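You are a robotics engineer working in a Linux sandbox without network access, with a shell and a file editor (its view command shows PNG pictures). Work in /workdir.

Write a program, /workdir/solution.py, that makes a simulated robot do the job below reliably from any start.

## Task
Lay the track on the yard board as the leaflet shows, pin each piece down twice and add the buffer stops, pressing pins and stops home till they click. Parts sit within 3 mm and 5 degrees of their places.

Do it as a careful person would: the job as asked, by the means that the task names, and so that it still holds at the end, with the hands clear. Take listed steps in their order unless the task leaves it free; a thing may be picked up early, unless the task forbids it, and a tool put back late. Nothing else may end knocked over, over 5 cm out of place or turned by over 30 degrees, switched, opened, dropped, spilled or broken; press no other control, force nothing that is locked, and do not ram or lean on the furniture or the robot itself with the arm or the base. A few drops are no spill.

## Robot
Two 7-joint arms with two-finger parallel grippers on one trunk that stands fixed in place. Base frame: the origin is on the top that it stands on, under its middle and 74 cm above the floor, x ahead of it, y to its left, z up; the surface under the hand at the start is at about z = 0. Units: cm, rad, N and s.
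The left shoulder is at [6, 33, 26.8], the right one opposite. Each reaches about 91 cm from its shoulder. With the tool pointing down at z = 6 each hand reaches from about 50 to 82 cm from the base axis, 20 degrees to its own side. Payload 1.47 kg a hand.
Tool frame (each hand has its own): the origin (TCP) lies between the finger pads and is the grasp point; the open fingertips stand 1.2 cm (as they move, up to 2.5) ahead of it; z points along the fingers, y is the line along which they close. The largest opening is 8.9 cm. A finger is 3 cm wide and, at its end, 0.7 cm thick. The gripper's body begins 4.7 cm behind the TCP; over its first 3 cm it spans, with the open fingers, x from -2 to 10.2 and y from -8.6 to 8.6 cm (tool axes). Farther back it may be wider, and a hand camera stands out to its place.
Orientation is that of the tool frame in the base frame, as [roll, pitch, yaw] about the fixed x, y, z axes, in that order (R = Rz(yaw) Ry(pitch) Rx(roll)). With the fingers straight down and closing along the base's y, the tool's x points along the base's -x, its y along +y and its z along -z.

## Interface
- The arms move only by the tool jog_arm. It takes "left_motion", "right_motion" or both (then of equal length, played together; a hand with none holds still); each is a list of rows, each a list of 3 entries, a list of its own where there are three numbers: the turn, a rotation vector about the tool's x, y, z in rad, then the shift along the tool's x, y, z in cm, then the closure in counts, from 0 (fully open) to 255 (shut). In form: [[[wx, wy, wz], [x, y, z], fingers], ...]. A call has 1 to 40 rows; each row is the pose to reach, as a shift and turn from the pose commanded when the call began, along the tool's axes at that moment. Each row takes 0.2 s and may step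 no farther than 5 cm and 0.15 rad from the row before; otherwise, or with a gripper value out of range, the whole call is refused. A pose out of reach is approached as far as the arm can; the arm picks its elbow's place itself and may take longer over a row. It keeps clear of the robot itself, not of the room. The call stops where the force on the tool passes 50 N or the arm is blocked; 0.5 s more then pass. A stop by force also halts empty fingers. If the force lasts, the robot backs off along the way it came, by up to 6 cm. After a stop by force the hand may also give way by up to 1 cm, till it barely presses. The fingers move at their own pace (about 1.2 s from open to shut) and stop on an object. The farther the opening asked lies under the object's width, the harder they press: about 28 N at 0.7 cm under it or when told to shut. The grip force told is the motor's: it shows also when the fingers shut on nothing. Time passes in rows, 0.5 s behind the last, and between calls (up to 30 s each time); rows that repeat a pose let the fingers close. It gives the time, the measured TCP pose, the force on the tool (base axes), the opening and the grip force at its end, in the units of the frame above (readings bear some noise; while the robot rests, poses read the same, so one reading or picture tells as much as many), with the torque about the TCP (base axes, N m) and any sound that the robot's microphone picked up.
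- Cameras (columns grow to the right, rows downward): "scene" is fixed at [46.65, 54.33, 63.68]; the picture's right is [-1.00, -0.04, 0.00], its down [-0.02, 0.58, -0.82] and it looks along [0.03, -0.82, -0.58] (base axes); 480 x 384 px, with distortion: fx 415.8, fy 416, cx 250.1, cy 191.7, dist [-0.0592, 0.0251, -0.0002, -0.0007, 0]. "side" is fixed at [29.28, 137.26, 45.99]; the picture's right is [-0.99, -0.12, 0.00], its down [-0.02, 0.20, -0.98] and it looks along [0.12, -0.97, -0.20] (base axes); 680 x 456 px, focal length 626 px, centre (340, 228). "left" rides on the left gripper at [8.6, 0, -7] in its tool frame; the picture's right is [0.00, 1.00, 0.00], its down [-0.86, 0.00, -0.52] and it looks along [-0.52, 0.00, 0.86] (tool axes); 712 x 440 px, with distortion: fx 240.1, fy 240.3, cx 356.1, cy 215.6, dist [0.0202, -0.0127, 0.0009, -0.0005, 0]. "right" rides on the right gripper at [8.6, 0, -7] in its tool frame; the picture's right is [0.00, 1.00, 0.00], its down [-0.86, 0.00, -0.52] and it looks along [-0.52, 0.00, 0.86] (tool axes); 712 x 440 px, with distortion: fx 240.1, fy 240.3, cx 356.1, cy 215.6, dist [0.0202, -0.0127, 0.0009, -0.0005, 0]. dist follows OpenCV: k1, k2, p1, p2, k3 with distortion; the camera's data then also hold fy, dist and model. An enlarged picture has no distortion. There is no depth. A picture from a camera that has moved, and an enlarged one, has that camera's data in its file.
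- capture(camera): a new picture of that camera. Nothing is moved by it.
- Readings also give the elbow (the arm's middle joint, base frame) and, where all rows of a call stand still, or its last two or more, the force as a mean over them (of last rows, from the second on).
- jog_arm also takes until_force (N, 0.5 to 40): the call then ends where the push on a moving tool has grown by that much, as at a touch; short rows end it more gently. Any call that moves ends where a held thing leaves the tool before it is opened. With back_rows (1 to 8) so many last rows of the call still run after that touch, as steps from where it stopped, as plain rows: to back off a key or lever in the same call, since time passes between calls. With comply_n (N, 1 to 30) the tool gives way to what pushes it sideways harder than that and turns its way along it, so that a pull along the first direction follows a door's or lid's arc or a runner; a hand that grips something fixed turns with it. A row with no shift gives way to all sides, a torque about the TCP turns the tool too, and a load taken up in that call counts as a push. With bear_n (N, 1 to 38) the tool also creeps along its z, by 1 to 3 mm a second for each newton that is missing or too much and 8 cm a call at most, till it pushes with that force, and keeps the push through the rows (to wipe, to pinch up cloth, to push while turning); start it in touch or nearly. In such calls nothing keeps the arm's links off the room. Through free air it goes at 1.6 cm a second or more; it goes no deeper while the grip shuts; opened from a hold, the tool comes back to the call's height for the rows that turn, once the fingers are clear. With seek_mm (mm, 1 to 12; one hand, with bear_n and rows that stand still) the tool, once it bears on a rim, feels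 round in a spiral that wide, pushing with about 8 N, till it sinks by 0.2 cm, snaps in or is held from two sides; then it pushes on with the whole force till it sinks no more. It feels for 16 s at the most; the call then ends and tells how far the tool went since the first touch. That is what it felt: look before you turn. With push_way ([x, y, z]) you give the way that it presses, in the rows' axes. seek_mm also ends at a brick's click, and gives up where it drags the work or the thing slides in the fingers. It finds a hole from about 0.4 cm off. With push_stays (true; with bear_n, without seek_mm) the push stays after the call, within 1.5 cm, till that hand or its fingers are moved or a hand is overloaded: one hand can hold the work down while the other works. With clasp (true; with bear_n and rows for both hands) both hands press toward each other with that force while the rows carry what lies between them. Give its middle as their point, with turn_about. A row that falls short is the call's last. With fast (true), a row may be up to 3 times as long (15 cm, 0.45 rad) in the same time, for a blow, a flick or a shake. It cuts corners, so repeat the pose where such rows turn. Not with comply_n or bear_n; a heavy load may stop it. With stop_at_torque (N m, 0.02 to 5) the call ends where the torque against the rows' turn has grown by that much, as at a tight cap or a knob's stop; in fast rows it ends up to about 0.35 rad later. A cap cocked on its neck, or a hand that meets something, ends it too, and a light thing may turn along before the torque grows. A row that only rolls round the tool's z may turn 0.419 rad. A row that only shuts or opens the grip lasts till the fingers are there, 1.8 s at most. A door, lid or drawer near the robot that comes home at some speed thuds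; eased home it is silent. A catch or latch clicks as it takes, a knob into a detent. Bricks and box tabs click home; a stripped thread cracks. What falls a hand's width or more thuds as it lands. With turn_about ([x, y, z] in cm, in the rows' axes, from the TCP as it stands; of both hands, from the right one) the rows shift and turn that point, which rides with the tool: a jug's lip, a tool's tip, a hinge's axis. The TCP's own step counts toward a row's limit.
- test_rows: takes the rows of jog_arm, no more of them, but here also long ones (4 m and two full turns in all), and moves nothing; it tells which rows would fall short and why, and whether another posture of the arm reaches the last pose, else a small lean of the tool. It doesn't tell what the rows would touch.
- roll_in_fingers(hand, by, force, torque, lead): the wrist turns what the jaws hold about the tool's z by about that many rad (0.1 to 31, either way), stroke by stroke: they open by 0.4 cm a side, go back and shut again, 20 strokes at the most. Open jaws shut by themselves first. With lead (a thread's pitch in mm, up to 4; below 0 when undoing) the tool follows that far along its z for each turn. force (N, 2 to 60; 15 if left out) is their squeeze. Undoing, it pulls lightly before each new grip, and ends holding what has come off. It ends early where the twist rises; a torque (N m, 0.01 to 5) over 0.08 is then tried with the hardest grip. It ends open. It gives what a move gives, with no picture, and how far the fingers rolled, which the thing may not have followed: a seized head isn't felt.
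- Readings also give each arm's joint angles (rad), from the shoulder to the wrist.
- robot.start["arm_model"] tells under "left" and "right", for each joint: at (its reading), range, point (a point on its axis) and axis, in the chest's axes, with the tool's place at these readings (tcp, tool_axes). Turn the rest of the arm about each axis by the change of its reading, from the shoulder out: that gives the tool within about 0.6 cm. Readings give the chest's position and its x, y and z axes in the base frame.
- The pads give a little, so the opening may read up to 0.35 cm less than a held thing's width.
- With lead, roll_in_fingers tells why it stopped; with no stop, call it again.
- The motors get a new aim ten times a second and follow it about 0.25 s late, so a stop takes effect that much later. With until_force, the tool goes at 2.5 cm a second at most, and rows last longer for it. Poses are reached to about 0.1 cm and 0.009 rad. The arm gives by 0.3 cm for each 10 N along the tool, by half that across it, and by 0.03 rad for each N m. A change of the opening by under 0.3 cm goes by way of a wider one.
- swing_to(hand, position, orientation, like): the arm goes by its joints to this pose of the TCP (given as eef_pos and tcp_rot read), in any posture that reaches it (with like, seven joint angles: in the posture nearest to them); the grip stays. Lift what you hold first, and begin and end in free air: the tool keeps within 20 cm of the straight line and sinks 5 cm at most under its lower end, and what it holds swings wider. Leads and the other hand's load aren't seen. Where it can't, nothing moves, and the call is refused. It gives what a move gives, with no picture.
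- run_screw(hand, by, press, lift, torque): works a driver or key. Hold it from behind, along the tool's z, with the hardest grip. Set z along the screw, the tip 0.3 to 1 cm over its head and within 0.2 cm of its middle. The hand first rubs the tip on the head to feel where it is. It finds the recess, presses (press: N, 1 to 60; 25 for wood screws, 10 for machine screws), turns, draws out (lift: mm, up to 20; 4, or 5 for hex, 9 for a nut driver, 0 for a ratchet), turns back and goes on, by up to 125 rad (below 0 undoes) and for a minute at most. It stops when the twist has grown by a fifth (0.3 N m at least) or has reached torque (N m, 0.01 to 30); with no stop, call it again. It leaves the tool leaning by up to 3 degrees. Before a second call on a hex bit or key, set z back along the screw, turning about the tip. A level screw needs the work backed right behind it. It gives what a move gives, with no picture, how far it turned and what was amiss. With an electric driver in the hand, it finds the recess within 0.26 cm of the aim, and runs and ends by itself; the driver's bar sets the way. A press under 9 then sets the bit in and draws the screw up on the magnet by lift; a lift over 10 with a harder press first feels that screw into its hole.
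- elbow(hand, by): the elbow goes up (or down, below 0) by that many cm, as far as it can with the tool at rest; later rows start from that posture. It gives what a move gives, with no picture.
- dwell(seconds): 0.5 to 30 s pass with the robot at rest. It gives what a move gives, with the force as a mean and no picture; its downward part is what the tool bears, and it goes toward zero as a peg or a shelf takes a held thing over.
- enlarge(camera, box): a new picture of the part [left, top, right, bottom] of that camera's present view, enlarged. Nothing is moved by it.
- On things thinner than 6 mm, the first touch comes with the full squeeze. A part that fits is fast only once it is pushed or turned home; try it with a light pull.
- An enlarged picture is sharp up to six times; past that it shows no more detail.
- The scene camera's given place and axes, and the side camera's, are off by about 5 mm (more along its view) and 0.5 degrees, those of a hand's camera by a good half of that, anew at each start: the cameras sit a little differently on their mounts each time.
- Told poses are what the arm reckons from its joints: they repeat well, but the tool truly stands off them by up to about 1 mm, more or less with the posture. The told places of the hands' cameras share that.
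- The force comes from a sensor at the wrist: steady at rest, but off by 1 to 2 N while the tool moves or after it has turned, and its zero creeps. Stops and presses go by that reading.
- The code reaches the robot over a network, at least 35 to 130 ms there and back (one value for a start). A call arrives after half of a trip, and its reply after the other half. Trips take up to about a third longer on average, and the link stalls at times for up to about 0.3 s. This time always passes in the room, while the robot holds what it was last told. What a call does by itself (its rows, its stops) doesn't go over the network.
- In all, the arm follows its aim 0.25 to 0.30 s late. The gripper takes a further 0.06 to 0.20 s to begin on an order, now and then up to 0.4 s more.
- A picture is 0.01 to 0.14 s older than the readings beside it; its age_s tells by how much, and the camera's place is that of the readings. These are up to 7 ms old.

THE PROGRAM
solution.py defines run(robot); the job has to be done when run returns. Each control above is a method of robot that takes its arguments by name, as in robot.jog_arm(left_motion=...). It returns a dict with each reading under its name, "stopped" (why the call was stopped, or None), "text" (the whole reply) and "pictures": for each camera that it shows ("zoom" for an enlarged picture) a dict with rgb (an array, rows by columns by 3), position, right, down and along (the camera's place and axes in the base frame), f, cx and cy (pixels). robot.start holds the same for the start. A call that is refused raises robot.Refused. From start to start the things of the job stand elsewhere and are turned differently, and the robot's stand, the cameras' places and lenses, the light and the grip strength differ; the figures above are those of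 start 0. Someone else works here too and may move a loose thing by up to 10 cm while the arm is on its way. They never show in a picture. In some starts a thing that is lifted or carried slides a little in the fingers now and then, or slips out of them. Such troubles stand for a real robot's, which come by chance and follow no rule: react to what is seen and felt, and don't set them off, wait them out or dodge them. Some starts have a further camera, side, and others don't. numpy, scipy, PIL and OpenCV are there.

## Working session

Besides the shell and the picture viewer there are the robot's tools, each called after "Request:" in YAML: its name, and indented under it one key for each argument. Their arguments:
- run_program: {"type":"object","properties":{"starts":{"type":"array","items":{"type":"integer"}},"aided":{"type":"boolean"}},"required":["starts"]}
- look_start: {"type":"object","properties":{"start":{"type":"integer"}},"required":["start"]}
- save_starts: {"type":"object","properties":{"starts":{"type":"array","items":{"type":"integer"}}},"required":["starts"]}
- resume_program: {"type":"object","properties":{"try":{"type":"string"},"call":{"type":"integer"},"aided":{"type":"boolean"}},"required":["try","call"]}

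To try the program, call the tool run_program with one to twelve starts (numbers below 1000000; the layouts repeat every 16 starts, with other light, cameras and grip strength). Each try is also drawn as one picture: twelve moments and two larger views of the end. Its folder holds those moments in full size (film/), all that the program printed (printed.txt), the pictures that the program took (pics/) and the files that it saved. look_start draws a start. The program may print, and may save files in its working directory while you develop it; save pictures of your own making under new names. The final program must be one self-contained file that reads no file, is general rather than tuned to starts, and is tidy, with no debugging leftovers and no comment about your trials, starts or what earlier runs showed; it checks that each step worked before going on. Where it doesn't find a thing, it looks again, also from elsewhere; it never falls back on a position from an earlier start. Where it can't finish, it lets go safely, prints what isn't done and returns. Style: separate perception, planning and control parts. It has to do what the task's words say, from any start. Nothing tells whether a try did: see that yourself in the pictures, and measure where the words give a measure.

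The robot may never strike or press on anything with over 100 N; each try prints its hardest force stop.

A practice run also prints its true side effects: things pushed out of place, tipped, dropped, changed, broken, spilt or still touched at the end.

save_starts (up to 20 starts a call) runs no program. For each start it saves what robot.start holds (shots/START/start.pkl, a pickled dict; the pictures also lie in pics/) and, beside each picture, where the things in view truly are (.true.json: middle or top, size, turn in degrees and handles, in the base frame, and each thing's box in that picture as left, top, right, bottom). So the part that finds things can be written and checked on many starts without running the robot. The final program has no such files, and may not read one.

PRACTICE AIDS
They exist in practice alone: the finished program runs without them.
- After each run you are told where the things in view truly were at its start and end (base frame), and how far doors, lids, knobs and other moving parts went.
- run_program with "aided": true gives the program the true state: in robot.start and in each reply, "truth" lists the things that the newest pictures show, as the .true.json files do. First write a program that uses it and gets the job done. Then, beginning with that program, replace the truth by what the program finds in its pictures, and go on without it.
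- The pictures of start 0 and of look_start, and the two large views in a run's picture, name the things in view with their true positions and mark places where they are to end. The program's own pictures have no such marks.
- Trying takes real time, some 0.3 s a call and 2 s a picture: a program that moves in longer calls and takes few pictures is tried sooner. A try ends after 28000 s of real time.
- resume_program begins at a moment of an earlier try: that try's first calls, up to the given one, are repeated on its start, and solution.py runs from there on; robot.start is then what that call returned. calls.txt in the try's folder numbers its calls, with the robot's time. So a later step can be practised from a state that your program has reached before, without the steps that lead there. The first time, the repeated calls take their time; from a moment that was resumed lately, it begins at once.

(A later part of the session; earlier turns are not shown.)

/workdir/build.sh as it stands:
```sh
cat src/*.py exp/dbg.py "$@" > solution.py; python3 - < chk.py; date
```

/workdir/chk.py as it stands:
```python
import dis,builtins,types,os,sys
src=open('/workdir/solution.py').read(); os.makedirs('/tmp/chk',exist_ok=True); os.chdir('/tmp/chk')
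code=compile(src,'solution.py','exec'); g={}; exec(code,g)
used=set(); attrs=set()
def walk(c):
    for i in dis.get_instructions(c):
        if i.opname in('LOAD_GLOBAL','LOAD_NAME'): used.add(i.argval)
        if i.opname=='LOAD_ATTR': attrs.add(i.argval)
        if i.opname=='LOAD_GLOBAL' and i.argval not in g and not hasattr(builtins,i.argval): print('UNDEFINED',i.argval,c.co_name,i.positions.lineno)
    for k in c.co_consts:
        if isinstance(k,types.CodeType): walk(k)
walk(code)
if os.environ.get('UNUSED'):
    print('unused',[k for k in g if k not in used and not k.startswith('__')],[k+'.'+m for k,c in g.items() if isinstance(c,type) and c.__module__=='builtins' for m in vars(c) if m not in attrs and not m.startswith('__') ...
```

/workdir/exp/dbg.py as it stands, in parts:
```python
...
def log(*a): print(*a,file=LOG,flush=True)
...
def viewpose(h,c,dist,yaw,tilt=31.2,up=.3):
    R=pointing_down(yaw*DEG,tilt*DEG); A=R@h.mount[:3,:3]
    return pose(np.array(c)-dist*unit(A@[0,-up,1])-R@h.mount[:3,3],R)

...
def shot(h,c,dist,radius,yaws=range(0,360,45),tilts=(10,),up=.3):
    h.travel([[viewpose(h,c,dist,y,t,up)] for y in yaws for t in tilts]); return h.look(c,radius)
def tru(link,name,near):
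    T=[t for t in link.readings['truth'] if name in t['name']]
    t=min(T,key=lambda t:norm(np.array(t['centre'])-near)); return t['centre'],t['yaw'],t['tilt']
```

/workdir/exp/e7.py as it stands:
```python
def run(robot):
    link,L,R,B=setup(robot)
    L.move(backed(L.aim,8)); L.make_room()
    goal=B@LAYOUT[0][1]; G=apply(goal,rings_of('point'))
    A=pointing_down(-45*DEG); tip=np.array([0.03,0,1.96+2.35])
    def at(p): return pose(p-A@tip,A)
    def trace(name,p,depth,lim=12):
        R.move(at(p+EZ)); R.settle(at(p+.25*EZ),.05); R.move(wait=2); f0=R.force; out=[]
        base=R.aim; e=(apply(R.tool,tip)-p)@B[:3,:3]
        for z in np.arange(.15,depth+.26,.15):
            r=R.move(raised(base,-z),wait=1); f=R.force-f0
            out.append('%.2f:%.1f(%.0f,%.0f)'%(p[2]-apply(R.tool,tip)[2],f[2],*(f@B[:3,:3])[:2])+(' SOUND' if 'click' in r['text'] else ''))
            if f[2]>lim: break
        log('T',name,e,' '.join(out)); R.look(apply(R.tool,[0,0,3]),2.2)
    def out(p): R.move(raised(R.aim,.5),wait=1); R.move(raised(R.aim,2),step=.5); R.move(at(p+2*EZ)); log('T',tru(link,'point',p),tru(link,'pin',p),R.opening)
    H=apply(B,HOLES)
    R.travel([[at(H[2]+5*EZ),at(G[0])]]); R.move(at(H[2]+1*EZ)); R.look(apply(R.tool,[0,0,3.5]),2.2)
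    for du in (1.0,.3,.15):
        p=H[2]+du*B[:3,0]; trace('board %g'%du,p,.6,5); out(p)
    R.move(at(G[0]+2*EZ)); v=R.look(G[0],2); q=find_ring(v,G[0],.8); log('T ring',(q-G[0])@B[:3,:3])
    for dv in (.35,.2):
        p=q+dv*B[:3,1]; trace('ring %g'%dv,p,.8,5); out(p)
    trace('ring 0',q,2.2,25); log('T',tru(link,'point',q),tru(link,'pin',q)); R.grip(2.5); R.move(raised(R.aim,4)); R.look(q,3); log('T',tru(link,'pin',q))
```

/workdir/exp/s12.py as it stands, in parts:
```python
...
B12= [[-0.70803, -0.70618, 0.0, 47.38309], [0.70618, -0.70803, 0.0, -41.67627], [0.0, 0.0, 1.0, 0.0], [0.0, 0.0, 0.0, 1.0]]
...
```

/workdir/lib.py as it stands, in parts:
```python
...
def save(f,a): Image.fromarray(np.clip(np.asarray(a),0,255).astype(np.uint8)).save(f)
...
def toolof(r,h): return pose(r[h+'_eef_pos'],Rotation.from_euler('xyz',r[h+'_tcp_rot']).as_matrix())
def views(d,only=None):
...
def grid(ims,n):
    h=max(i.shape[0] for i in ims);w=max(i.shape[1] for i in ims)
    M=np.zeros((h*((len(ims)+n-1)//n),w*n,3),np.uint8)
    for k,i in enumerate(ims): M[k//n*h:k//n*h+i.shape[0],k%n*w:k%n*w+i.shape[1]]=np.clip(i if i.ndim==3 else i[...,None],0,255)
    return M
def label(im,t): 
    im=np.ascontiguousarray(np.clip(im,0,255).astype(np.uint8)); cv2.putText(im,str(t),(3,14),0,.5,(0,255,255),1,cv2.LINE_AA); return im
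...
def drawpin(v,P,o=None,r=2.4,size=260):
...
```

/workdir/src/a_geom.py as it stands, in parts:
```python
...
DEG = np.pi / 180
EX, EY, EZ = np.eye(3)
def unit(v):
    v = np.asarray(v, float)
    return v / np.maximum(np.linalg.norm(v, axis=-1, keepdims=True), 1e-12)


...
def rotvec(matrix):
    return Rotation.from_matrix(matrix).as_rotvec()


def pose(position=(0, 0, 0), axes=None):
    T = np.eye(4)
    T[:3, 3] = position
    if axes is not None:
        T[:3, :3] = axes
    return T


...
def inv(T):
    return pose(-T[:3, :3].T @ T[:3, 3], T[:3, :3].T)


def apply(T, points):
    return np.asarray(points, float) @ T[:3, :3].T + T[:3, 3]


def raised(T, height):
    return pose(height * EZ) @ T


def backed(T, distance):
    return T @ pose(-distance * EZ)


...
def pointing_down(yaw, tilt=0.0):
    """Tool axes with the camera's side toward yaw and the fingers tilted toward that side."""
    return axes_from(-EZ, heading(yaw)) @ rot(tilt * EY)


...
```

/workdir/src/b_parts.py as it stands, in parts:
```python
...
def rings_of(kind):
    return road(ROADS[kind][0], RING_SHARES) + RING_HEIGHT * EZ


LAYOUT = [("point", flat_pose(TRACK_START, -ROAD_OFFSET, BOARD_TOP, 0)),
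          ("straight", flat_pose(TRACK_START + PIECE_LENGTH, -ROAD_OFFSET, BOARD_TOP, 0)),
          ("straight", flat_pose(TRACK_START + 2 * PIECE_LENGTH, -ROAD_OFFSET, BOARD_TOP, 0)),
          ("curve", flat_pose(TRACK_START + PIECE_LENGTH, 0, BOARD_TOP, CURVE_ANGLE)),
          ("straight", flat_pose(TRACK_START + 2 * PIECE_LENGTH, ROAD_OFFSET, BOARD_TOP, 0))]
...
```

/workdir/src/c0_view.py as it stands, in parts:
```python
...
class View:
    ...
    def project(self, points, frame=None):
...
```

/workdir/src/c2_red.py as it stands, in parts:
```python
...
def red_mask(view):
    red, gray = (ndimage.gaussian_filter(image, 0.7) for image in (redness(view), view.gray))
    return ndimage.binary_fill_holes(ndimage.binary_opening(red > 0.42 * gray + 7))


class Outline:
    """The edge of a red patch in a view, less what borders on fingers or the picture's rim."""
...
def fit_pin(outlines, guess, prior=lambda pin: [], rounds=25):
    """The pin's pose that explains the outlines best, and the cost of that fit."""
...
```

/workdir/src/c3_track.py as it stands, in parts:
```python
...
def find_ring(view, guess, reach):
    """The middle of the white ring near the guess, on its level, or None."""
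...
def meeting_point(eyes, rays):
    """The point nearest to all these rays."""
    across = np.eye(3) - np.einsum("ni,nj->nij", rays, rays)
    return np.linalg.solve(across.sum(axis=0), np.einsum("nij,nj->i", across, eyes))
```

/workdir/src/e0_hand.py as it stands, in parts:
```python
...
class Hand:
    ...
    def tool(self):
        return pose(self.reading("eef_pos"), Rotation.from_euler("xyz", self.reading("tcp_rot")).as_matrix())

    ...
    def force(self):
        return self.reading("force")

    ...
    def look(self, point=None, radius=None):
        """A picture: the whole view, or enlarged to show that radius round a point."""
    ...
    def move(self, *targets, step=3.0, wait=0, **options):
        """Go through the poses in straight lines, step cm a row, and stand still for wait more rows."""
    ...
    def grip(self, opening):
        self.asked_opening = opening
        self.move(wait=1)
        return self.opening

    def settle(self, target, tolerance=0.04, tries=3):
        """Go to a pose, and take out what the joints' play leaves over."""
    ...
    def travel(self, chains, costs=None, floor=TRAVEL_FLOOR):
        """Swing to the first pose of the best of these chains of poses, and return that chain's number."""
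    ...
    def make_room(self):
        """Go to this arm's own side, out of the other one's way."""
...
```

Request:
resume_program:
  try: "012_start12"
  call: 99
  aided: true

```text
start 12: the program ran to its end; ended at 216 s after 102 calls; force stops 0; side effects: none; picture: runs/013_start12/film.png
truly, at the start (base frame, cm): yard board middle [47.4, -41.7, 1.6], turned 135.0 degrees; ballasted track point middle [51.8, -20.9, 1.8], turned 135.0 degrees; ballasted straight track middle [85.4, -48.5, 1.8], turned 131.0 degrees; ballasted straight track middle [72.7, -33.8, 1.8], turned 131.0 degrees; ballasted curved track middle [67.4, -38.4, 1.8], turned 131.0 degrees; ballasted straight track middle [80.2, -53.1, 1.8], turned 131.0 degrees; push pin middle [47.6, -2.1, 0.6], turned 67.0 degrees; push pin middle [45.7, 0.1, 0.6], turned -64.0 degrees; push pin middle [49.5, -28.1, 1.2], turned 53.0 degrees; push pin middle [30.2, -4.3, 2.5], turned 18.0 degrees; push pin middle [21.1, -4.6, 0.6], turned -48.0 degrees; push pin middle [24.7, 6.1, 0.6], turned -10.0 degrees; push pin middle [48.3, -24.7, 1.2], turned -31.0 degrees; push pin middle [36.6, -13.9, 2.5], turned -117.0 degrees; push pin middle [39.1, -0.5, 1.5], turned 135.0 degrees; push pin middle [39.9, -3.4, 1.2], turned -11.0 degrees
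truly, at the end (base frame, cm): yard board middle [47.4, -41.7, 1.6], turned 135.0 degrees; ballasted track point middle [61.1, -52.9, 2.6], turned 135.0 degrees; ballasted straight track middle [85.4, -48.5, 1.8], turned 131.0 degrees; ballasted straight track middle [72.7, -33.8, 1.8], turned 131.0 degrees; ballasted curved track middle [67.4, -38.4, 1.8], turned 131.0 degrees; ballasted straight track middle [80.2, -53.1, 1.8], turned 131.0 degrees; push pin middle [47.6, -2.1, 0.6], turned 67.0 degrees; push pin middle [45.7, 0.1, 0.6], turned -64.0 degrees; push pin middle [49.5, -28.1, 1.2], turned 53.0 degrees; push pin middle [30.2, -4.3, 2.5], turned 18.0 degrees; push pin middle [21.1, -4.6, 0.6], turned -48.0 degrees; push pin middle [62.2, -59.9, 2.7], turned -138.0 degrees; push pin middle [48.3, -24.7, 1.2], turned -31.0 degrees; push pin middle [36.6, -13.9, 2.5], turned -117.0 degrees; push pin middle [39.1, -0.5, 1.5], turned 135.0 degrees; push pin middle [39.9, -3.4, 1.2], turned -11.0 degrees
```

```bash
cd /workdir && grep -e '^T' -e "\['" runs/013_start12/log.txt | cut -c1-500;  ./show 013 0 999
```

```text
T board 1 [-0.02  0.01  0.25] -0.13:-0.2(-0,0) -0.03:-0.1(0,0) 0.12:1.4(0,0) 0.14:3.7(0,0) 0.14:5.1(-0,0)
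T ([60.9, -52.7, 2.6], 135.0, 0) ([54.0, -43.6, 5.8], 69.0, 0) 1.16
T board 0.3 [0.02 0.   0.25] -0.15:0.0(0,0) 0.04:-0.2(0,0) 0.13:1.6(0,0) 0.14:3.8(0,0) 0.16:5.0(-0,0)
T ([60.9, -52.7, 2.6], 135.0, 0) ([54.5, -44.1, 5.8], 68.0, 1) 1.16
T board 0.15 [-0.03  0.    0.29] -0.14:0.3(-0,0) -0.00:-0.1(-0,-0) 0.13:1.1(0,0) 0.16:2.3(0,0) 0.27:3.5(1,1)
T ([60.9, -52.7, 2.6], 135.0, 0) ([54.7, -44.2, 5.8], 68.0, 2) 1.16
T ring [ 0.14 -0.01  0.  ]
T ring 0.35 [-0.03  0.03  0.28] -0.17:0.0(-0,0) 0.05:-0.1(-0,0) 0.17:0.0(0,0) 0.19:2.5(-0,-0) 0.20:4.5(1,1) 0.20:5.4(0,1)
T ([61.0, -52.7, 2.6], 135.0, 0) ([66.3, -56.3, 6.7], 68.0, 1) 1.16
T ring 0.2 [0.   0.   0.24] -0.12:-0.1(-0,0) 0.09:0.1(0,0) 0.18:0.0(0,0) 0.38:0.0(0,-0) 0.48:0.5(-0,-1) 0.57:2.0(0,-3) 0.67:1.9(-1,-2)
T ([61.0, -52.8, 2.6], 135.0, 0) ([66.5, -56.2, 6.8], 66.0, 3) 1.16
T ring 0 [-0.01 -0.02  0.25] -0.03:0.2(0,0) 0.06:0.0(0,-0) 0.19:1.4(0,-0) 0.20:3.7(1,0) 0.20:5.0(1,0) 0.20:7.3(2,0) 0.20:8.7(2,1) 0.21:10.9(2,1) 0.21:11.6(2,1) 0.23:13.5(1,0) 0.24:14.8(1,1) 0.24:15.7(1,0) 0.25:18.2(1,1) 0.25:18.9(1,1) 0.33:19.9(-0,1) 0.35:21.4(0,1)
T ([61.1, -52.9, 2.6], 135.0, 0) ([67.0, -56.2, 4.5], 63.0, 6)
T ([62.2, -59.9, 2.7], -138.0, 90)
```

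View /workdir/v/a.png

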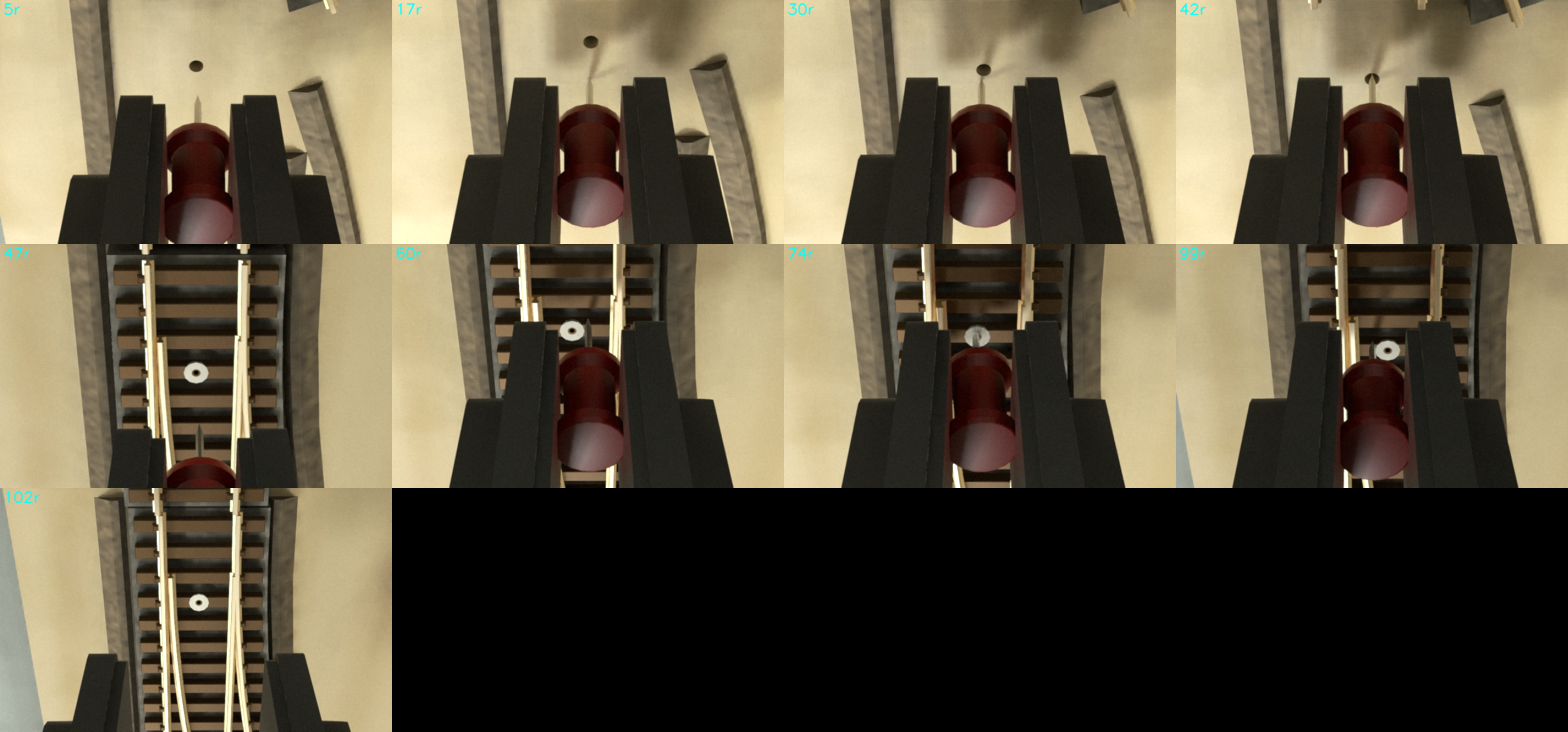

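```bash
cd /workdir && python3 - <<'E'
s=open('exp/e7.py').read()
a=s.index("    R.travel([[at(H[2]")
s=s[:a].replace("    L.move(backed(L.aim,8)); L.make_room()\n","")+'''    v=R.look(G[0],2); q=find_ring(v,G[0],.8); log('T ring',(q-G[0])@B[:3,:3])
    trace('ring 0',q,3.5,22); log('T',tru(link,'point',q),tru(link,'pin',q)); R.grip(2.5); R.move(raised(R.aim,4)); R.look(q,3); log('T',tru(link,'pin',q))
    def sh(h,c,d,r,ys,t):
        try: shot(h,c,d,r,ys,t,.25)
        except Trouble as e: log('skip',e)
    sh(R,q,19,3,[45,30,60],(-20,))
    sh(R,apply(B,[24,0,2]),22,5,[135,120],(-25,))
    sh(R,apply(B,[24,0,2]),22,5,[45,30,60],(-20,))
    sh(R,apply(B,[26,-3.3,2]),19,2,[45,30,60],(20,))
    sh(R,apply(B,[-6,0,2]),22,4,[-45,-30,-60],(-25,))
    c=apply(B,[36.3,-6.8,1.5])
    for y in (0,45,90,135,-45):
        for t in (-25,15): sh(R,c,21,3.3,[y,y+15,y-15],(t,))
'''
open('exp/e7.py','w').write(s)
E
sh build.sh exp/s12.py exp/e7.py
```

```text
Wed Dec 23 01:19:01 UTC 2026
```

Request:
resume_program:
  try: "013_start12"
  call: 146
  aided: true

```text
start 12: the program ran to its end; ended at 221 s after 52 calls; force stops 0; side effects: none; picture: runs/014_start12/film.png
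truly, at the start (base frame, cm): yard board middle [47.4, -41.7, 1.6], turned 135.0 degrees; ballasted track point middle [51.8, -20.9, 1.8], turned 135.0 degrees; ballasted straight track middle [85.4, -48.5, 1.8], turned 131.0 degrees; ballasted straight track middle [72.7, -33.8, 1.8], turned 131.0 degrees; ballasted curved track middle [67.4, -38.4, 1.8], turned 131.0 degrees; ballasted straight track middle [80.2, -53.1, 1.8], turned 131.0 degrees; push pin middle [47.6, -2.1, 0.6], turned 67.0 degrees; push pin middle [45.7, 0.1, 0.6], turned -64.0 degrees; push pin middle [49.5, -28.1, 1.2], turned 53.0 degrees; push pin middle [30.2, -4.3, 2.5], turned 18.0 degrees; push pin middle [21.1, -4.6, 0.6], turned -48.0 degrees; push pin middle [24.7, 6.1, 0.6], turned -10.0 degrees; push pin middle [48.3, -24.7, 1.2], turned -31.0 degrees; push pin middle [36.6, -13.9, 2.5], turned -117.0 degrees; push pin middle [39.1, -0.5, 1.5], turned 135.0 degrees; push pin middle [39.9, -3.4, 1.2], turned -11.0 degrees
truly, at the end (base frame, cm): yard board middle [47.4, -41.7, 1.6], turned 135.0 degrees; ballasted track point middle [61.0, -52.7, 2.6], turned 135.0 degrees; ballasted straight track middle [85.4, -48.5, 1.8], turned 131.0 degrees; ballasted straight track middle [72.7, -33.8, 1.8], turned 131.0 degrees; ballasted curved track middle [67.4, -38.4, 1.8], turned 131.0 degrees; ballasted straight track middle [80.2, -53.1, 1.8], turned 131.0 degrees; push pin middle [47.6, -2.1, 0.6], turned 67.0 degrees; push pin middle [45.7, 0.1, 0.6], turned -64.0 degrees; push pin middle [49.5, -28.1, 1.2], turned 53.0 degrees; push pin middle [30.2, -4.3, 2.5], turned 18.0 degrees; push pin middle [21.1, -4.6, 0.6], turned -48.0 degrees; push pin middle [68.3, -58.2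, 3.5], turned 49.0 degrees; push pin middle [48.3, -24.7, 1.2], turned -31.0 degrees; push pin middle [36.6, -13.9, 2.5], turned -117.0 degrees; push pin middle [39.1, -0.5, 1.5], turned 135.0 degrees; push pin middle [39.9, -3.4, 1.2], turned -11.0 degrees
```

```bash
cd /workdir && grep -e '^T' -e "\['" -e skip runs/014_start12/log.txt | cut -c1-700;  ./show 014 0 999
```

```text
T ring [0.12 0.01 0.  ]
T ring 0 [0.02 0.02 0.24] -0.13:0.2(-0,-0) 0.09:0.2(0,0) 0.20:0.2(-0,0) 0.20:3.1(1,0) 0.20:3.7(-0,1) 0.20:6.6(1,1) 0.20:7.9(1,1) 0.19:10.3(1,1) 0.19:11.4(1,1) 0.22:13.5(1,1) 0.23:14.6(1,1) 0.23:15.0(0,1) 0.23:17.9(1,1) 0.28:18.3(-0,1) 0.29:19.7(0,1) 0.34:20.7(0,1) 0.35:23.5(1,2)
T ([61.0, -52.7, 2.7], 135.0, 0) ([67.1, -56.3, 4.5], 58.0, 8)
T ([68.3, -58.2, 3.5], 49.0, 90)
skip the right arm has no posture for that
skip the right arm has no posture for that
```

View /workdir/v/a.png

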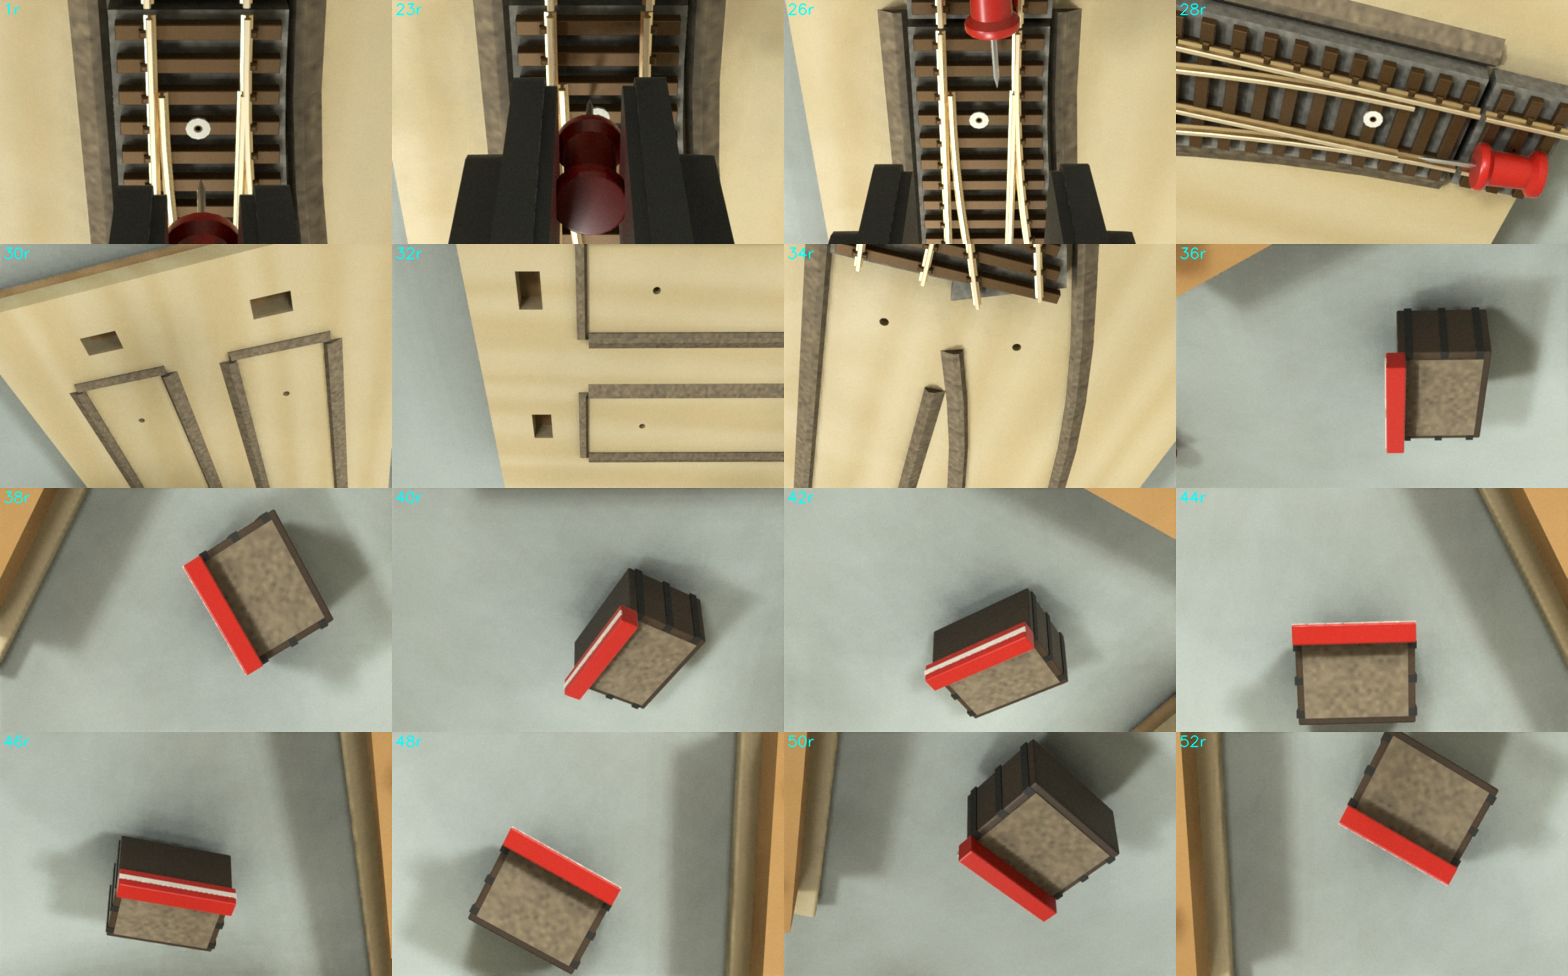

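```bash
cd /workdir && python3 - <<'E'
from lib import *
import re
exec(open('exp/s12.py').read().split('S0=')[0]); B=np.array(B12)
for d,lo,hi in(('014',2,22),('013',64,73),('013',34,41)):
  print(d)
  for l in open(f'runs/{d}_start12/log.txt'):
    m=re.match(r'# (\d+) jog_a r t \S+ (\[.*?\]) F (\[.*?\])',l)
    if m and lo<=int(m[1])<=hi: print(m[1],apply(inv(B),eval(m[2])).round(2),(np.array(eval(m[3]))@B[:3,:3]).round(1))
V=views('runs/014_start12',[1,23]); W=views('runs/013_start12',[5,74,60,42])
ims=[]
for v in [*V.values(),*W.values()]:
    print(v.n,rotvec(pointing_down(-45*DEG).T@v.tool[:3,:3])/DEG)
    im=label(v.rgb*1.3,v.n)
    for z in (3.5,4.19): cv2.circle(im,tuple(int(x) for x in np.round(v.project(apply(v.tool,[0.03,0,z])))),2,(0,255,0),1)
    c=v.project(apply(v.tool,[0,0,4.19])).astype(int); ims.append(cv2.resize(im[max(c[1]-90,0):c[1]+90,c[0]-120:c[0]+120],None,fx=2,fy=2))
save('v/a.png',grid(ims,3))
E
```

```text
014
2 [-23.61  -3.37   8.39] [ 0.1  0.2 -0.2]
3 [-23.63  -3.38   7.66] [0. 0. 0.]
4 [-23.57  -3.29   7.55] [-0.1  0.  -0.1]
5 [-23.57  -3.3    7.55] [ 0.   0.  -0.1]
6 [-23.57  -3.31   7.44] [-0.  -0.1  0.1]
7 [-23.58  -3.32   7.22] [0.1 0.1 0.1]
8 [-23.59  -3.29   7.11] [-0.1  0.2  0.1]
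9 [-23.64  -3.33   7.11] [0.9 0.5 3. ]
10 [-23.68  -3.34   7.11] [-0.4  0.6  3.6]
11 [-23.68  -3.36   7.11] [1.  1.1 6.5]
12 [-23.69  -3.37   7.11] [1.4 1.3 7.8]
13 [-23.77  -3.39   7.12] [ 1.3  0.8 10.2]
14 [-23.83  -3.4    7.12] [ 1.5  0.9 11.3]
15 [-23.91  -3.44   7.09] [ 1.3  1.3 13.4]
16 [-23.96  -3.46   7.08] [ 1.3  1.2 14.5]
17 [-24.    -3.46   7.08] [ 0.2  0.9 14.9]
18 [-24.04  -3.48   7.08] [ 1.1  1.4 17.8]
19 [-24.15  -3.47   7.03] [-0.4  1.3 18.2]
20 [-24.16  -3.48   7.02] [ 0.1  1.4 19.6]
21 [-24.24  -3.48   6.97] [ 0.1  1.4 20.6]
22 [-24.29  -3.51   6.96] [ 1.5  1.9 23.4]
013
64 [-23.56  -3.17   8.42] [-0.1  0.1  0. ]
65 [-23.57  -3.11   7.59] [0.1 0.1 0.1]
66 [-23.57  -3.15   7.55] [0.  0.  0.1]
67 [-23.54  -3.14   7.43] [-0.1  0.1  0. ]
68 [-23.57  -3.15   7.22] [0.  0.  0.2]
69 [-23.57  -3.17   7.13] [0.1 0.1 0.1]
70 [-23.57  -3.17   6.93] [ 0.1 -0.1  0.1]
71 [-23.57  -3.22   6.83] [-0.3 -0.8  0.6]
72 [-23.59  -3.21   6.74] [ 0.4 -2.5  2.1]
73 [-23.57  -3.2    6.64] [-0.8 -2.5  2. ]
013
34 [-6.83 -3.29  7.46] [-0.2 -0.2  0.1]
35 [-6.82 -3.34  6.7 ] [0.4 0.1 1.3]
36 [-6.82 -3.34  6.7 ] [0.4 0.1 1.6]
37 [-6.81 -3.36  6.55] [0.3 0.1 1.9]
38 [-6.8  -3.35  6.41] [0.  0.  1.5]
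39 [-6.84 -3.34  6.28] [0.4 0.4 2.7]
40 [-6.83 -3.34  6.25] [0.7 0.6 3.9]
41 [-6.84 -3.37  6.14] [1.3 0.7 5.1]
1 [-0.091 -0.     0.092]
23 [0.319 1.203 0.088]
5 [ 0.206  0.115 -0.023]
42 [-0.091 -0.     0.092]
60 [-0.034  0.286  0.092]
74 [0.091 0.172 0.092]
```

View /workdir/v/a.png

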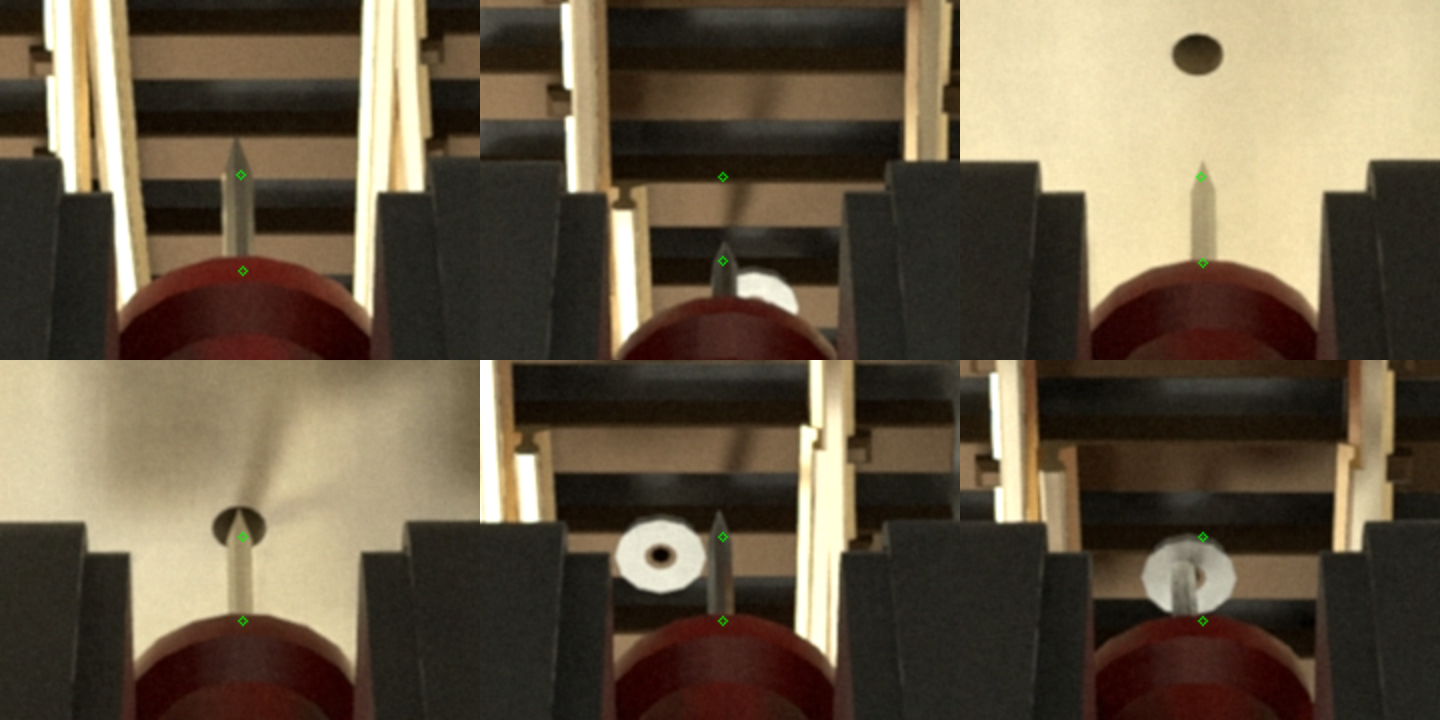

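```bash
cd /workdir && python3 - <<'E'
s=open('exp/e7.py').read()
a=s.index("    v=R.look(G[0],2)")
s=s[:a].replace("[0.03,0,1.96+2.35]","[0.15,0,4.19]")+'''    def ring():
        R.move(at(G[0]+1.2*EZ)); v=R.look(apply(R.tool,[0,0,3.5]),1.8); return find_ring(v,G[0],.8)
    for du,dv in [(0,0),(.1,0),(-.1,0),(.2,0),(-.2,0),(.3,0),(.4,0),(0,.2),(0,-.2),(0,.3),(0,-.3)]:
        q=ring(); p=q+B[:3,:3]@[du,dv,0]
        R.settle(at(p+.15*EZ),.04); R.move(raised(R.aim,-.42),step=.07,wait=2)
        log('T',(q-G[0])@B[:3,:3],(du,dv),(apply(R.tool,tip)-q)@B[:3,:3],R.force@B[:3,:3]); R.move(raised(R.aim,.6),step=.3)
    q=ring()
    trace('ring 0',q+.05*B[:3,0],3.5,22); log('T',tru(link,'point',q),tru(link,'pin',q)); R.grip(2.5); R.move(raised(R.aim,4)); R.look(q,3); log('T',tru(link,'pin',q))
'''
open('exp/e7.py','w').write(s)
E
sh build.sh exp/s12.py exp/e7.py
```

```text
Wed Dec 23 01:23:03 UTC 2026
```

Request:
resume_program:
  try: "013_start12"
  call: 146
  aided: true

```text
start 12: the program ran to its end; ended at 275 s after 119 calls; force stops 0; side effects: none; picture: runs/015_start12/film.png
truly, at the start (base frame, cm): yard board middle [47.4, -41.7, 1.6], turned 135.0 degrees; ballasted track point middle [51.8, -20.9, 1.8], turned 135.0 degrees; ballasted straight track middle [85.4, -48.5, 1.8], turned 131.0 degrees; ballasted straight track middle [72.7, -33.8, 1.8], turned 131.0 degrees; ballasted curved track middle [67.4, -38.4, 1.8], turned 131.0 degrees; ballasted straight track middle [80.2, -53.1, 1.8], turned 131.0 degrees; push pin middle [47.6, -2.1, 0.6], turned 67.0 degrees; push pin middle [45.7, 0.1, 0.6], turned -64.0 degrees; push pin middle [49.5, -28.1, 1.2], turned 53.0 degrees; push pin middle [30.2, -4.3, 2.5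], turned 18.0 degrees; push pin middle [21.1, -4.6, 0.6], turned -48.0 degrees; push pin middle [24.7, 6.1, 0.6], turned -10.0 degrees; push pin middle [48.3, -24.7, 1.2], turned -31.0 degrees; push pin middle [36.6, -13.9, 2.5], turned -117.0 degrees; push pin middle [39.1, -0.5, 1.5], turned 135.0 degrees; push pin middle [39.9, -3.4, 1.2], turned -11.0 degrees
truly, at the end (base frame, cm): yard board middle [47.4, -41.7, 1.6], turned 135.0 degrees; ballasted track point middle [61.1, -52.8, 2.6], turned 135.0 degrees; ballasted straight track middle [85.4, -48.5, 1.8], turned 131.0 degrees; ballasted straight track middle [72.7, -33.8, 1.8], turned 131.0 degrees; ballasted curved track middle [67.4, -38.4, 1.8], turned 131.0 degrees; ballasted straight track middle [80.2, -53.1, 1.8], turned 131.0 degrees; push pin middle [47.6, -2.1, 0.6], turned 67.0 degrees; push pin middle [45.7, 0.1, 0.6], turned -64.0 degrees; push pin middle [49.5, -28.1, 1.2], turned 53.0 degrees; push pin middle [30.2, -4.3, 2.5], turned 18.0 degrees; push pin middle [21.1, -4.6, 0.6], turned -48.0 degrees; push pin middle [66.6, -56.1, 3.1], turned 58.0 degrees; push pin middle [48.3, -24.7, 1.2], turned -31.0 degrees; push pin middle [36.6, -13.9, 2.5], turned -117.0 degrees; push pin middle [39.1, -0.5, 1.5], turned 135.0 degrees; push pin middle [39.9, -3.4, 1.2], turned -11.0 degrees
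```

```bash
cd /workdir && grep -e '^T' -e "\['" -e skip runs/015_start12/log.txt | cut -c1-700
```

```text
T [0.11 0.01 0.  ] (0, 0) [-0.11 -0.02 -0.07] [0.85 0.42 3.2 ]
T [0.11 0.   0.  ] (0.1, 0) [ 0.1  -0.07 -0.27] [-0.14  0.    0.2 ]
T [0.08 0.03 0.  ] (-0.1, 0) [-0.06 -0.03 -0.08] [0.28 0.14 2.4 ]
T [ 0.09 -0.01  0.  ] (0.2, 0) [ 0.15  0.04 -0.21] [ 0.14 -0.    0.  ]
T [ 0.09 -0.01  0.  ] (-0.2, 0) [-0.23 -0.03 -0.1 ] [1.06 0.35 3.5 ]
T [ 0.09 -0.02  0.  ] (0.3, 0) [ 0.32 -0.06 -0.25] [0. 0. 0.]
T [ 0.18 -0.01  0.  ] (0.4, 0) [ 0.37 -0.03 -0.23] [-0.14  0.    0.1 ]
T [ 0.24 -0.03  0.  ] (0, 0.2) [ 0.    0.2  -0.24] [-0.07 -0.07  0.4 ]
T [0.16 0.03 0.  ] (0, -0.2) [-0.1  -0.19 -0.1 ] [0.99 0.56 3.4 ]
T [0.14 0.03 0.  ] (0, 0.3) [ 0.    0.32 -0.08] [-0.   -0.14  2.4 ]
T [0.17 0.03 0.  ] (0, -0.3) [-0.09 -0.28 -0.08] [1.06 0.49 3.3 ]
# 107 jog_a r t 263.9 [66.34, -55.88, 5.69] F [0.1, -0.4, 6.5] w 1.16 27.8   ['heard: snap']
T ring 0 [-0.01  0.03  0.28] -0.14:0.1(0,0) 0.06:0.1(0,0) 0.15:0.1(0,-0) 0.27:0.0(0,0) 0.42:1.0(-0,-0) 0.55:1.9(-1,-2) 0.70:1.6(-1,-1) 0.87:1.4(-0,-1) 0.89:3.9(1,0) 0.91:3.8(-1,-0) 0.99:5.4(2,0) 1.06:6.4(0,0) 1.13:7.7(1,0) 1.37:6.1(-0,0) 1.50:6.5(-0,0) 1.51:8.6(1,1) 1.51:10.3(2,1) 1.52:13.3(4,2) 1.52:14.9(5,2) 1.53:16.4(6,3) 1.53:19.5(8,4) 1.56:21.2(9,4) 1.57:24.2(11,5)
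T ([61.1, -52.8, 2.6], 135.0, 0) ([66.6, -56.1, 3.1], 58.0, 2)
T ([66.6, -56.1, 3.1], 58.0, 1)
```

```bash
cd /workdir && python3 - <<'E'
from lib import *
exec(open('exp/s12.py').read().split('S0=')[0]); B=np.array(B12)
G=apply(B@LAYOUT[0][1],rings_of('point'))
V=[*views('runs/012_start12',[17,19]).values(),*views('runs/013_start12',[47]).values(),*views('runs/014_start12',[1,26,28]).values()]
E=[];R=[]
for v in V:
    p=find_ring(v,G[0],.8)
    if p is not None: E.append(v.eye);R.append(unit(p-v.eye)); print(v.n,apply(inv(B),p),R[-1]@B[:3,:3])
E=np.array(E);R=np.array(R)
print(apply(inv(B),meeting_point(E[:3],R[:3])),apply(inv(B),meeting_point(E[-2:],R[-2:])))
W=[*views('runs/013_start12',[5,47]).values(),*views('runs/015_start12').values()]
ims=[]
for v in W[:-1]:
    g=v.tool@pose([0,0,1.96]); n,l,st,m=cv2.connectedComponentsWithStats(red_mask(v).astype(np.uint8)); o=Outline(v,l==1+st[1:,4].argmax())
    P,c=fit_pin([o],g,lambda p:[((inv(v.tool)@p)[2,3]-1.96)/.05]); Q=inv(v.tool)@P; print(v.n,Q[:3,3],Q[:2,2]/DEG,apply(Q,[0,0,2.35]),c/len(o.pixels)); ims.append(drawpin(v,P,o,1.5,390))
ims.append(cv2.resize(W[-1].rgb[70:370,200:500],(390,390)))
save('v/a.png',grid(ims[:5]+ims[-3:],4))
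E
```

```text
17 [-23.535  -3.331   3.   ] [-0.086  0.001 -0.996]
19 [-23.375  -4.056   3.   ] [-0.596 -0.032 -0.802]
47 [-23.596  -3.342   3.   ] [ 0.553 -0.    -0.833]
1 [-23.612  -3.32    3.   ] [ 0.553  0.    -0.833]
26 [-23.7    -3.371   3.   ] [ 0.552  0.    -0.834]
28 [-23.591  -3.42    3.   ] [-0.161  0.579 -0.799]
[-23.511  -3.578   2.866] [-23.62   -3.361   2.898]
5 [-0.143  0.008  2.072] [-3.62  -0.195] [-0.291  0.     4.417] 2.4568424516109615
47 [ 0.383 -0.131  1.998] [-27.771   8.793] [-0.756  0.229  4.022] 0.9759173159227238
2 [ 0.026 -0.006  2.044] [ 2.506 -0.494] [ 0.129 -0.026  4.391] 1.274391994371801
10 [-0.008 -0.019  2.081] [ 2.982 -1.761] [ 0.114 -0.091  4.427] 1.2960962138637377
18 [-0.033  0.004  2.114] [3.269 0.325] [0.101 0.018 4.46 ] 1.246646436968198
26 [-0.001 -0.002  2.075] [ 2.632 -0.198] [ 0.107 -0.01   4.422] 1.1741715713994576
34 [-0.037 -0.004  2.117] [ 3.286 -0.051] [ 0.098 -0.007  4.463] 1.2201889680038025
42 [-0.032 -0.005  2.11 ] [ 3.152 -0.773] [ 0.097 -0.037  4.456] 1.2367037538288768
50 [-0.075  0.002  2.157] [3.165 0.141] [0.055 0.007 4.504] 1.4413917205038496
58 [ 0.001 -0.003  2.066] [ 2.809 -0.818] [ 0.116 -0.037  4.413] 1.0926071380294191
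64 [-0.026 -0.007  2.102] [ 2.858 -1.107] [ 0.091 -0.053  4.448] 1.149057105709642
72 [-0.016 -0.004  2.085] [ 2.82  -0.859] [ 0.1   -0.039  4.432] 1.272087728995369
80 [-0.035 -0.006  2.112] [ 2.843 -1.137] [ 0.081 -0.052  4.459] 1.2410261504808817
86 [-0.074 -0.     2.158] [ 3.175 -0.729] [ 0.056 -0.03   4.504] 1.3355396996739486
116 [0.009 0.001 2.063] [2.608 0.224] [0.116 0.01  4.41 ] 1.4358570836020064
```

View /workdir/v/a.png

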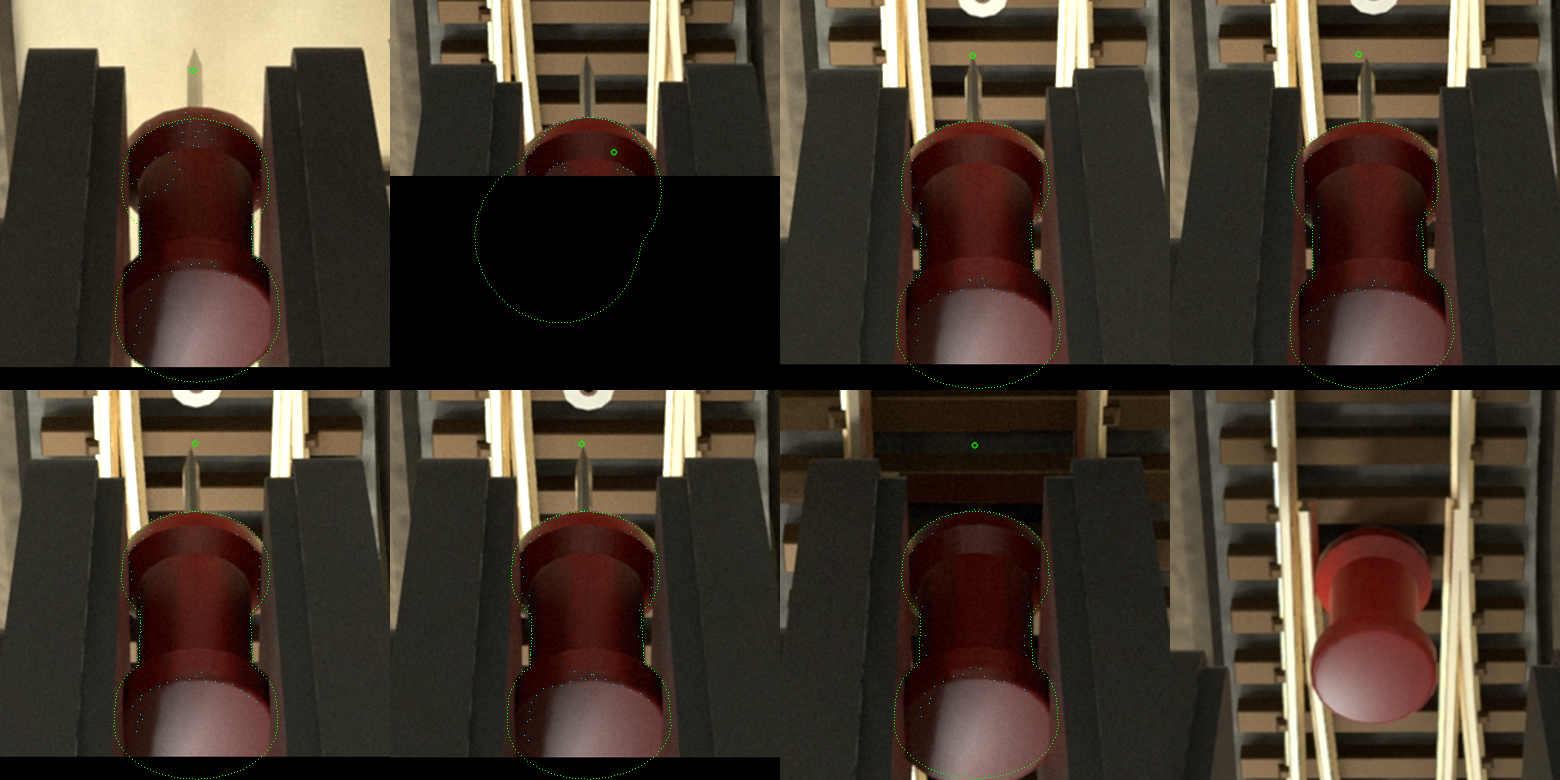

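```bash
cd /workdir && python3 - <<'E'
s=open('exp/e7.py').read()
a=s.index("    def ring():")
s=s[:a]+'''    def stereo(p,f,name):
        E=[];D=[]
        for d in ((-8.5,0),(0,0),(-5,7),(-5,-7)):
            R.move(at(p+2*EZ+A@[*d,0])); v=R.look(p,1.5); q=f(v,p,.8); E.append(v.eye); D.append(unit(q-v.eye))
        E=np.array(E);D=np.array(D)
        log('T',name,apply(inv(B),[meeting_point(E[:2],D[:2]),meeting_point(E[2:],D[2:])]))
    R.move(at(G[0]+2*EZ))
    stereo(G[0],find_ring,'ring0'); stereo(G[1],find_ring,'ring1'); stereo(H[2],find_hole,'hole2'); stereo(H[4],find_hole,'hole4')
    for p in (H[4]-B[:3,0],H[2]+B[:3,0],G[1]+B[:3,0]):
        R.move(at(p+2*EZ),at(p+.3*EZ)); R.move(at(p-.4*EZ),step=.05,until_force=1.5); log('T touch',R.tool[2,3]); R.look(apply(R.tool,[0,0,3.5]),1.5); R.move(at(p+2.5*EZ))
    R.move(raised(R.aim,6))
    T=pose([45,-5,24],pointing_down(0)); R.travel([[T]])
    c=apply(T,[0,0,2.8])
    for t in (-45,-60):
        L.travel([[viewpose(L,c,24,90,t,0)]]); L.look(c,2.5)
    R.look(c,2)
E=0
'''
open('exp/e7.py','w').write(s)
E
sh build.sh exp/s12.py exp/e7.py
```

```text
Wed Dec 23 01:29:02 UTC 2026
```

Request:
resume_program:
  try: "013_start12"
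  call: 146
  aided: true

```text
start 12: the program ran to its end; ended at 207 s after 52 calls; force stops 0; side effects: yard pin6 is still touched; picture: runs/016_start12/film.png
truly, at the start (base frame, cm): yard board middle [47.4, -41.7, 1.6], turned 135.0 degrees; ballasted track point middle [51.8, -20.9, 1.8], turned 135.0 degrees; ballasted straight track middle [85.4, -48.5, 1.8], turned 131.0 degrees; ballasted straight track middle [72.7, -33.8, 1.8], turned 131.0 degrees; ballasted curved track middle [67.4, -38.4, 1.8], turned 131.0 degrees; ballasted straight track middle [80.2, -53.1, 1.8], turned 131.0 degrees; push pin middle [47.6, -2.1, 0.6], turned 67.0 degrees; push pin middle [45.7, 0.1, 0.6], turned -64.0 degrees; push pin middle [49.5, -28.1, 1.2], turned 53.0 degrees; push pin middle [30.2, -4.3, 2.5], turned 18.0 degrees; push pin middle [21.1, -4.6, 0.6], turned -48.0 degrees; push pin middle [24.7, 6.1, 0.6], turned -10.0 degrees; push pin middle [48.3, -24.7, 1.2], turned -31.0 degrees; push pin middle [36.6, -13.9, 2.5], turned -117.0 degrees; push pin middle [39.1, -0.5, 1.5], turned 135.0 degrees; push pin middle [39.9, -3.4, 1.2], turned -11.0 degrees
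truly, at the end (base frame, cm): yard board middle [47.4, -41.7, 1.6], turned 135.0 degrees; ballasted track point middle [60.9, -52.6, 2.6], turned 135.0 degrees; ballasted straight track middle [85.4, -48.5, 1.8], turned 131.0 degrees; ballasted straight track middle [72.7, -33.8, 1.8], turned 131.0 degrees; ballasted curved track middle [67.4, -38.4, 1.8], turned 131.0 degrees; ballasted straight track middle [80.2, -53.1, 1.8], turned 131.0 degrees; push pin middle [47.6, -2.1, 0.6], turned 67.0 degrees; push pin middle [45.7, 0.1, 0.6], turned -64.0 degrees; push pin middle [49.5, -28.1, 1.2], turned 53.0 degrees; push pin middle [30.2, -4.3, 2.5], turned 18.0 degrees; push pin middle [21.1, -4.6, 0.6], turned -48.0 degrees; push pin middle [44.8, -5.1, 20.7], turned 106.0 degrees; push pin middle [48.3, -24.7, 1.2], turned -31.0 degrees; push pin middle [36.6, -13.9, 2.5], turned -117.0 degrees; push pin middle [39.1, -0.5, 1.5], turned 135.0 degrees; push pin middle [39.9, -3.4, 1.2], turned -11.0 degrees
```

```bash
cd /workdir && grep -e '^T' -e "\['" -e skip runs/016_start12/log.txt | cut -c1-700; python3 - <<'E'
from lib import *
V=list(views('runs/016_start12').values())[-6:]
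ims=[]
for v in V:
    T=toolof(v.read,'right'); im=label(v.rgb*1.3,v.n)
    for p in ([0,0,4.2],[0,0,2.8],[1.5,.58,2.49],[-1.5,.58,2.49],[1.5,-.58,2.49],[-1.5,-.58,2.49]): cv2.circle(im,tuple(int(x) for x in np.round(v.project(apply(T,p)))),2,(0,255,0),1)
    ims.append(im)
t=min((t for t in v.truth if 'pin' in t['name']),key=lambda t:-t['centre'][2]); print(t,apply(inv(T),t['centre']))
save('v/a.png',grid(ims,2))
E
```

```text
T ring0 [[-23.54  -3.34   2.94]
T ring1 [[-11.73  -3.42   2.93]
T hole2 [[-7.   -3.36  2.  ]
T hole4 [[ 9.76 -3.38  2.06]
T touch 7.1
T touch 6.97
T touch 7.79
{'name': 'push pin', 'centre': [44.8, -5.1, 20.7], 'size': [1.2, 1.2, 3.2], 'yaw': 106.0, 'tilt': 16, 'foot_top_z': [19.0, 22.4]} [-0.2    0.111  3.28 ]
```

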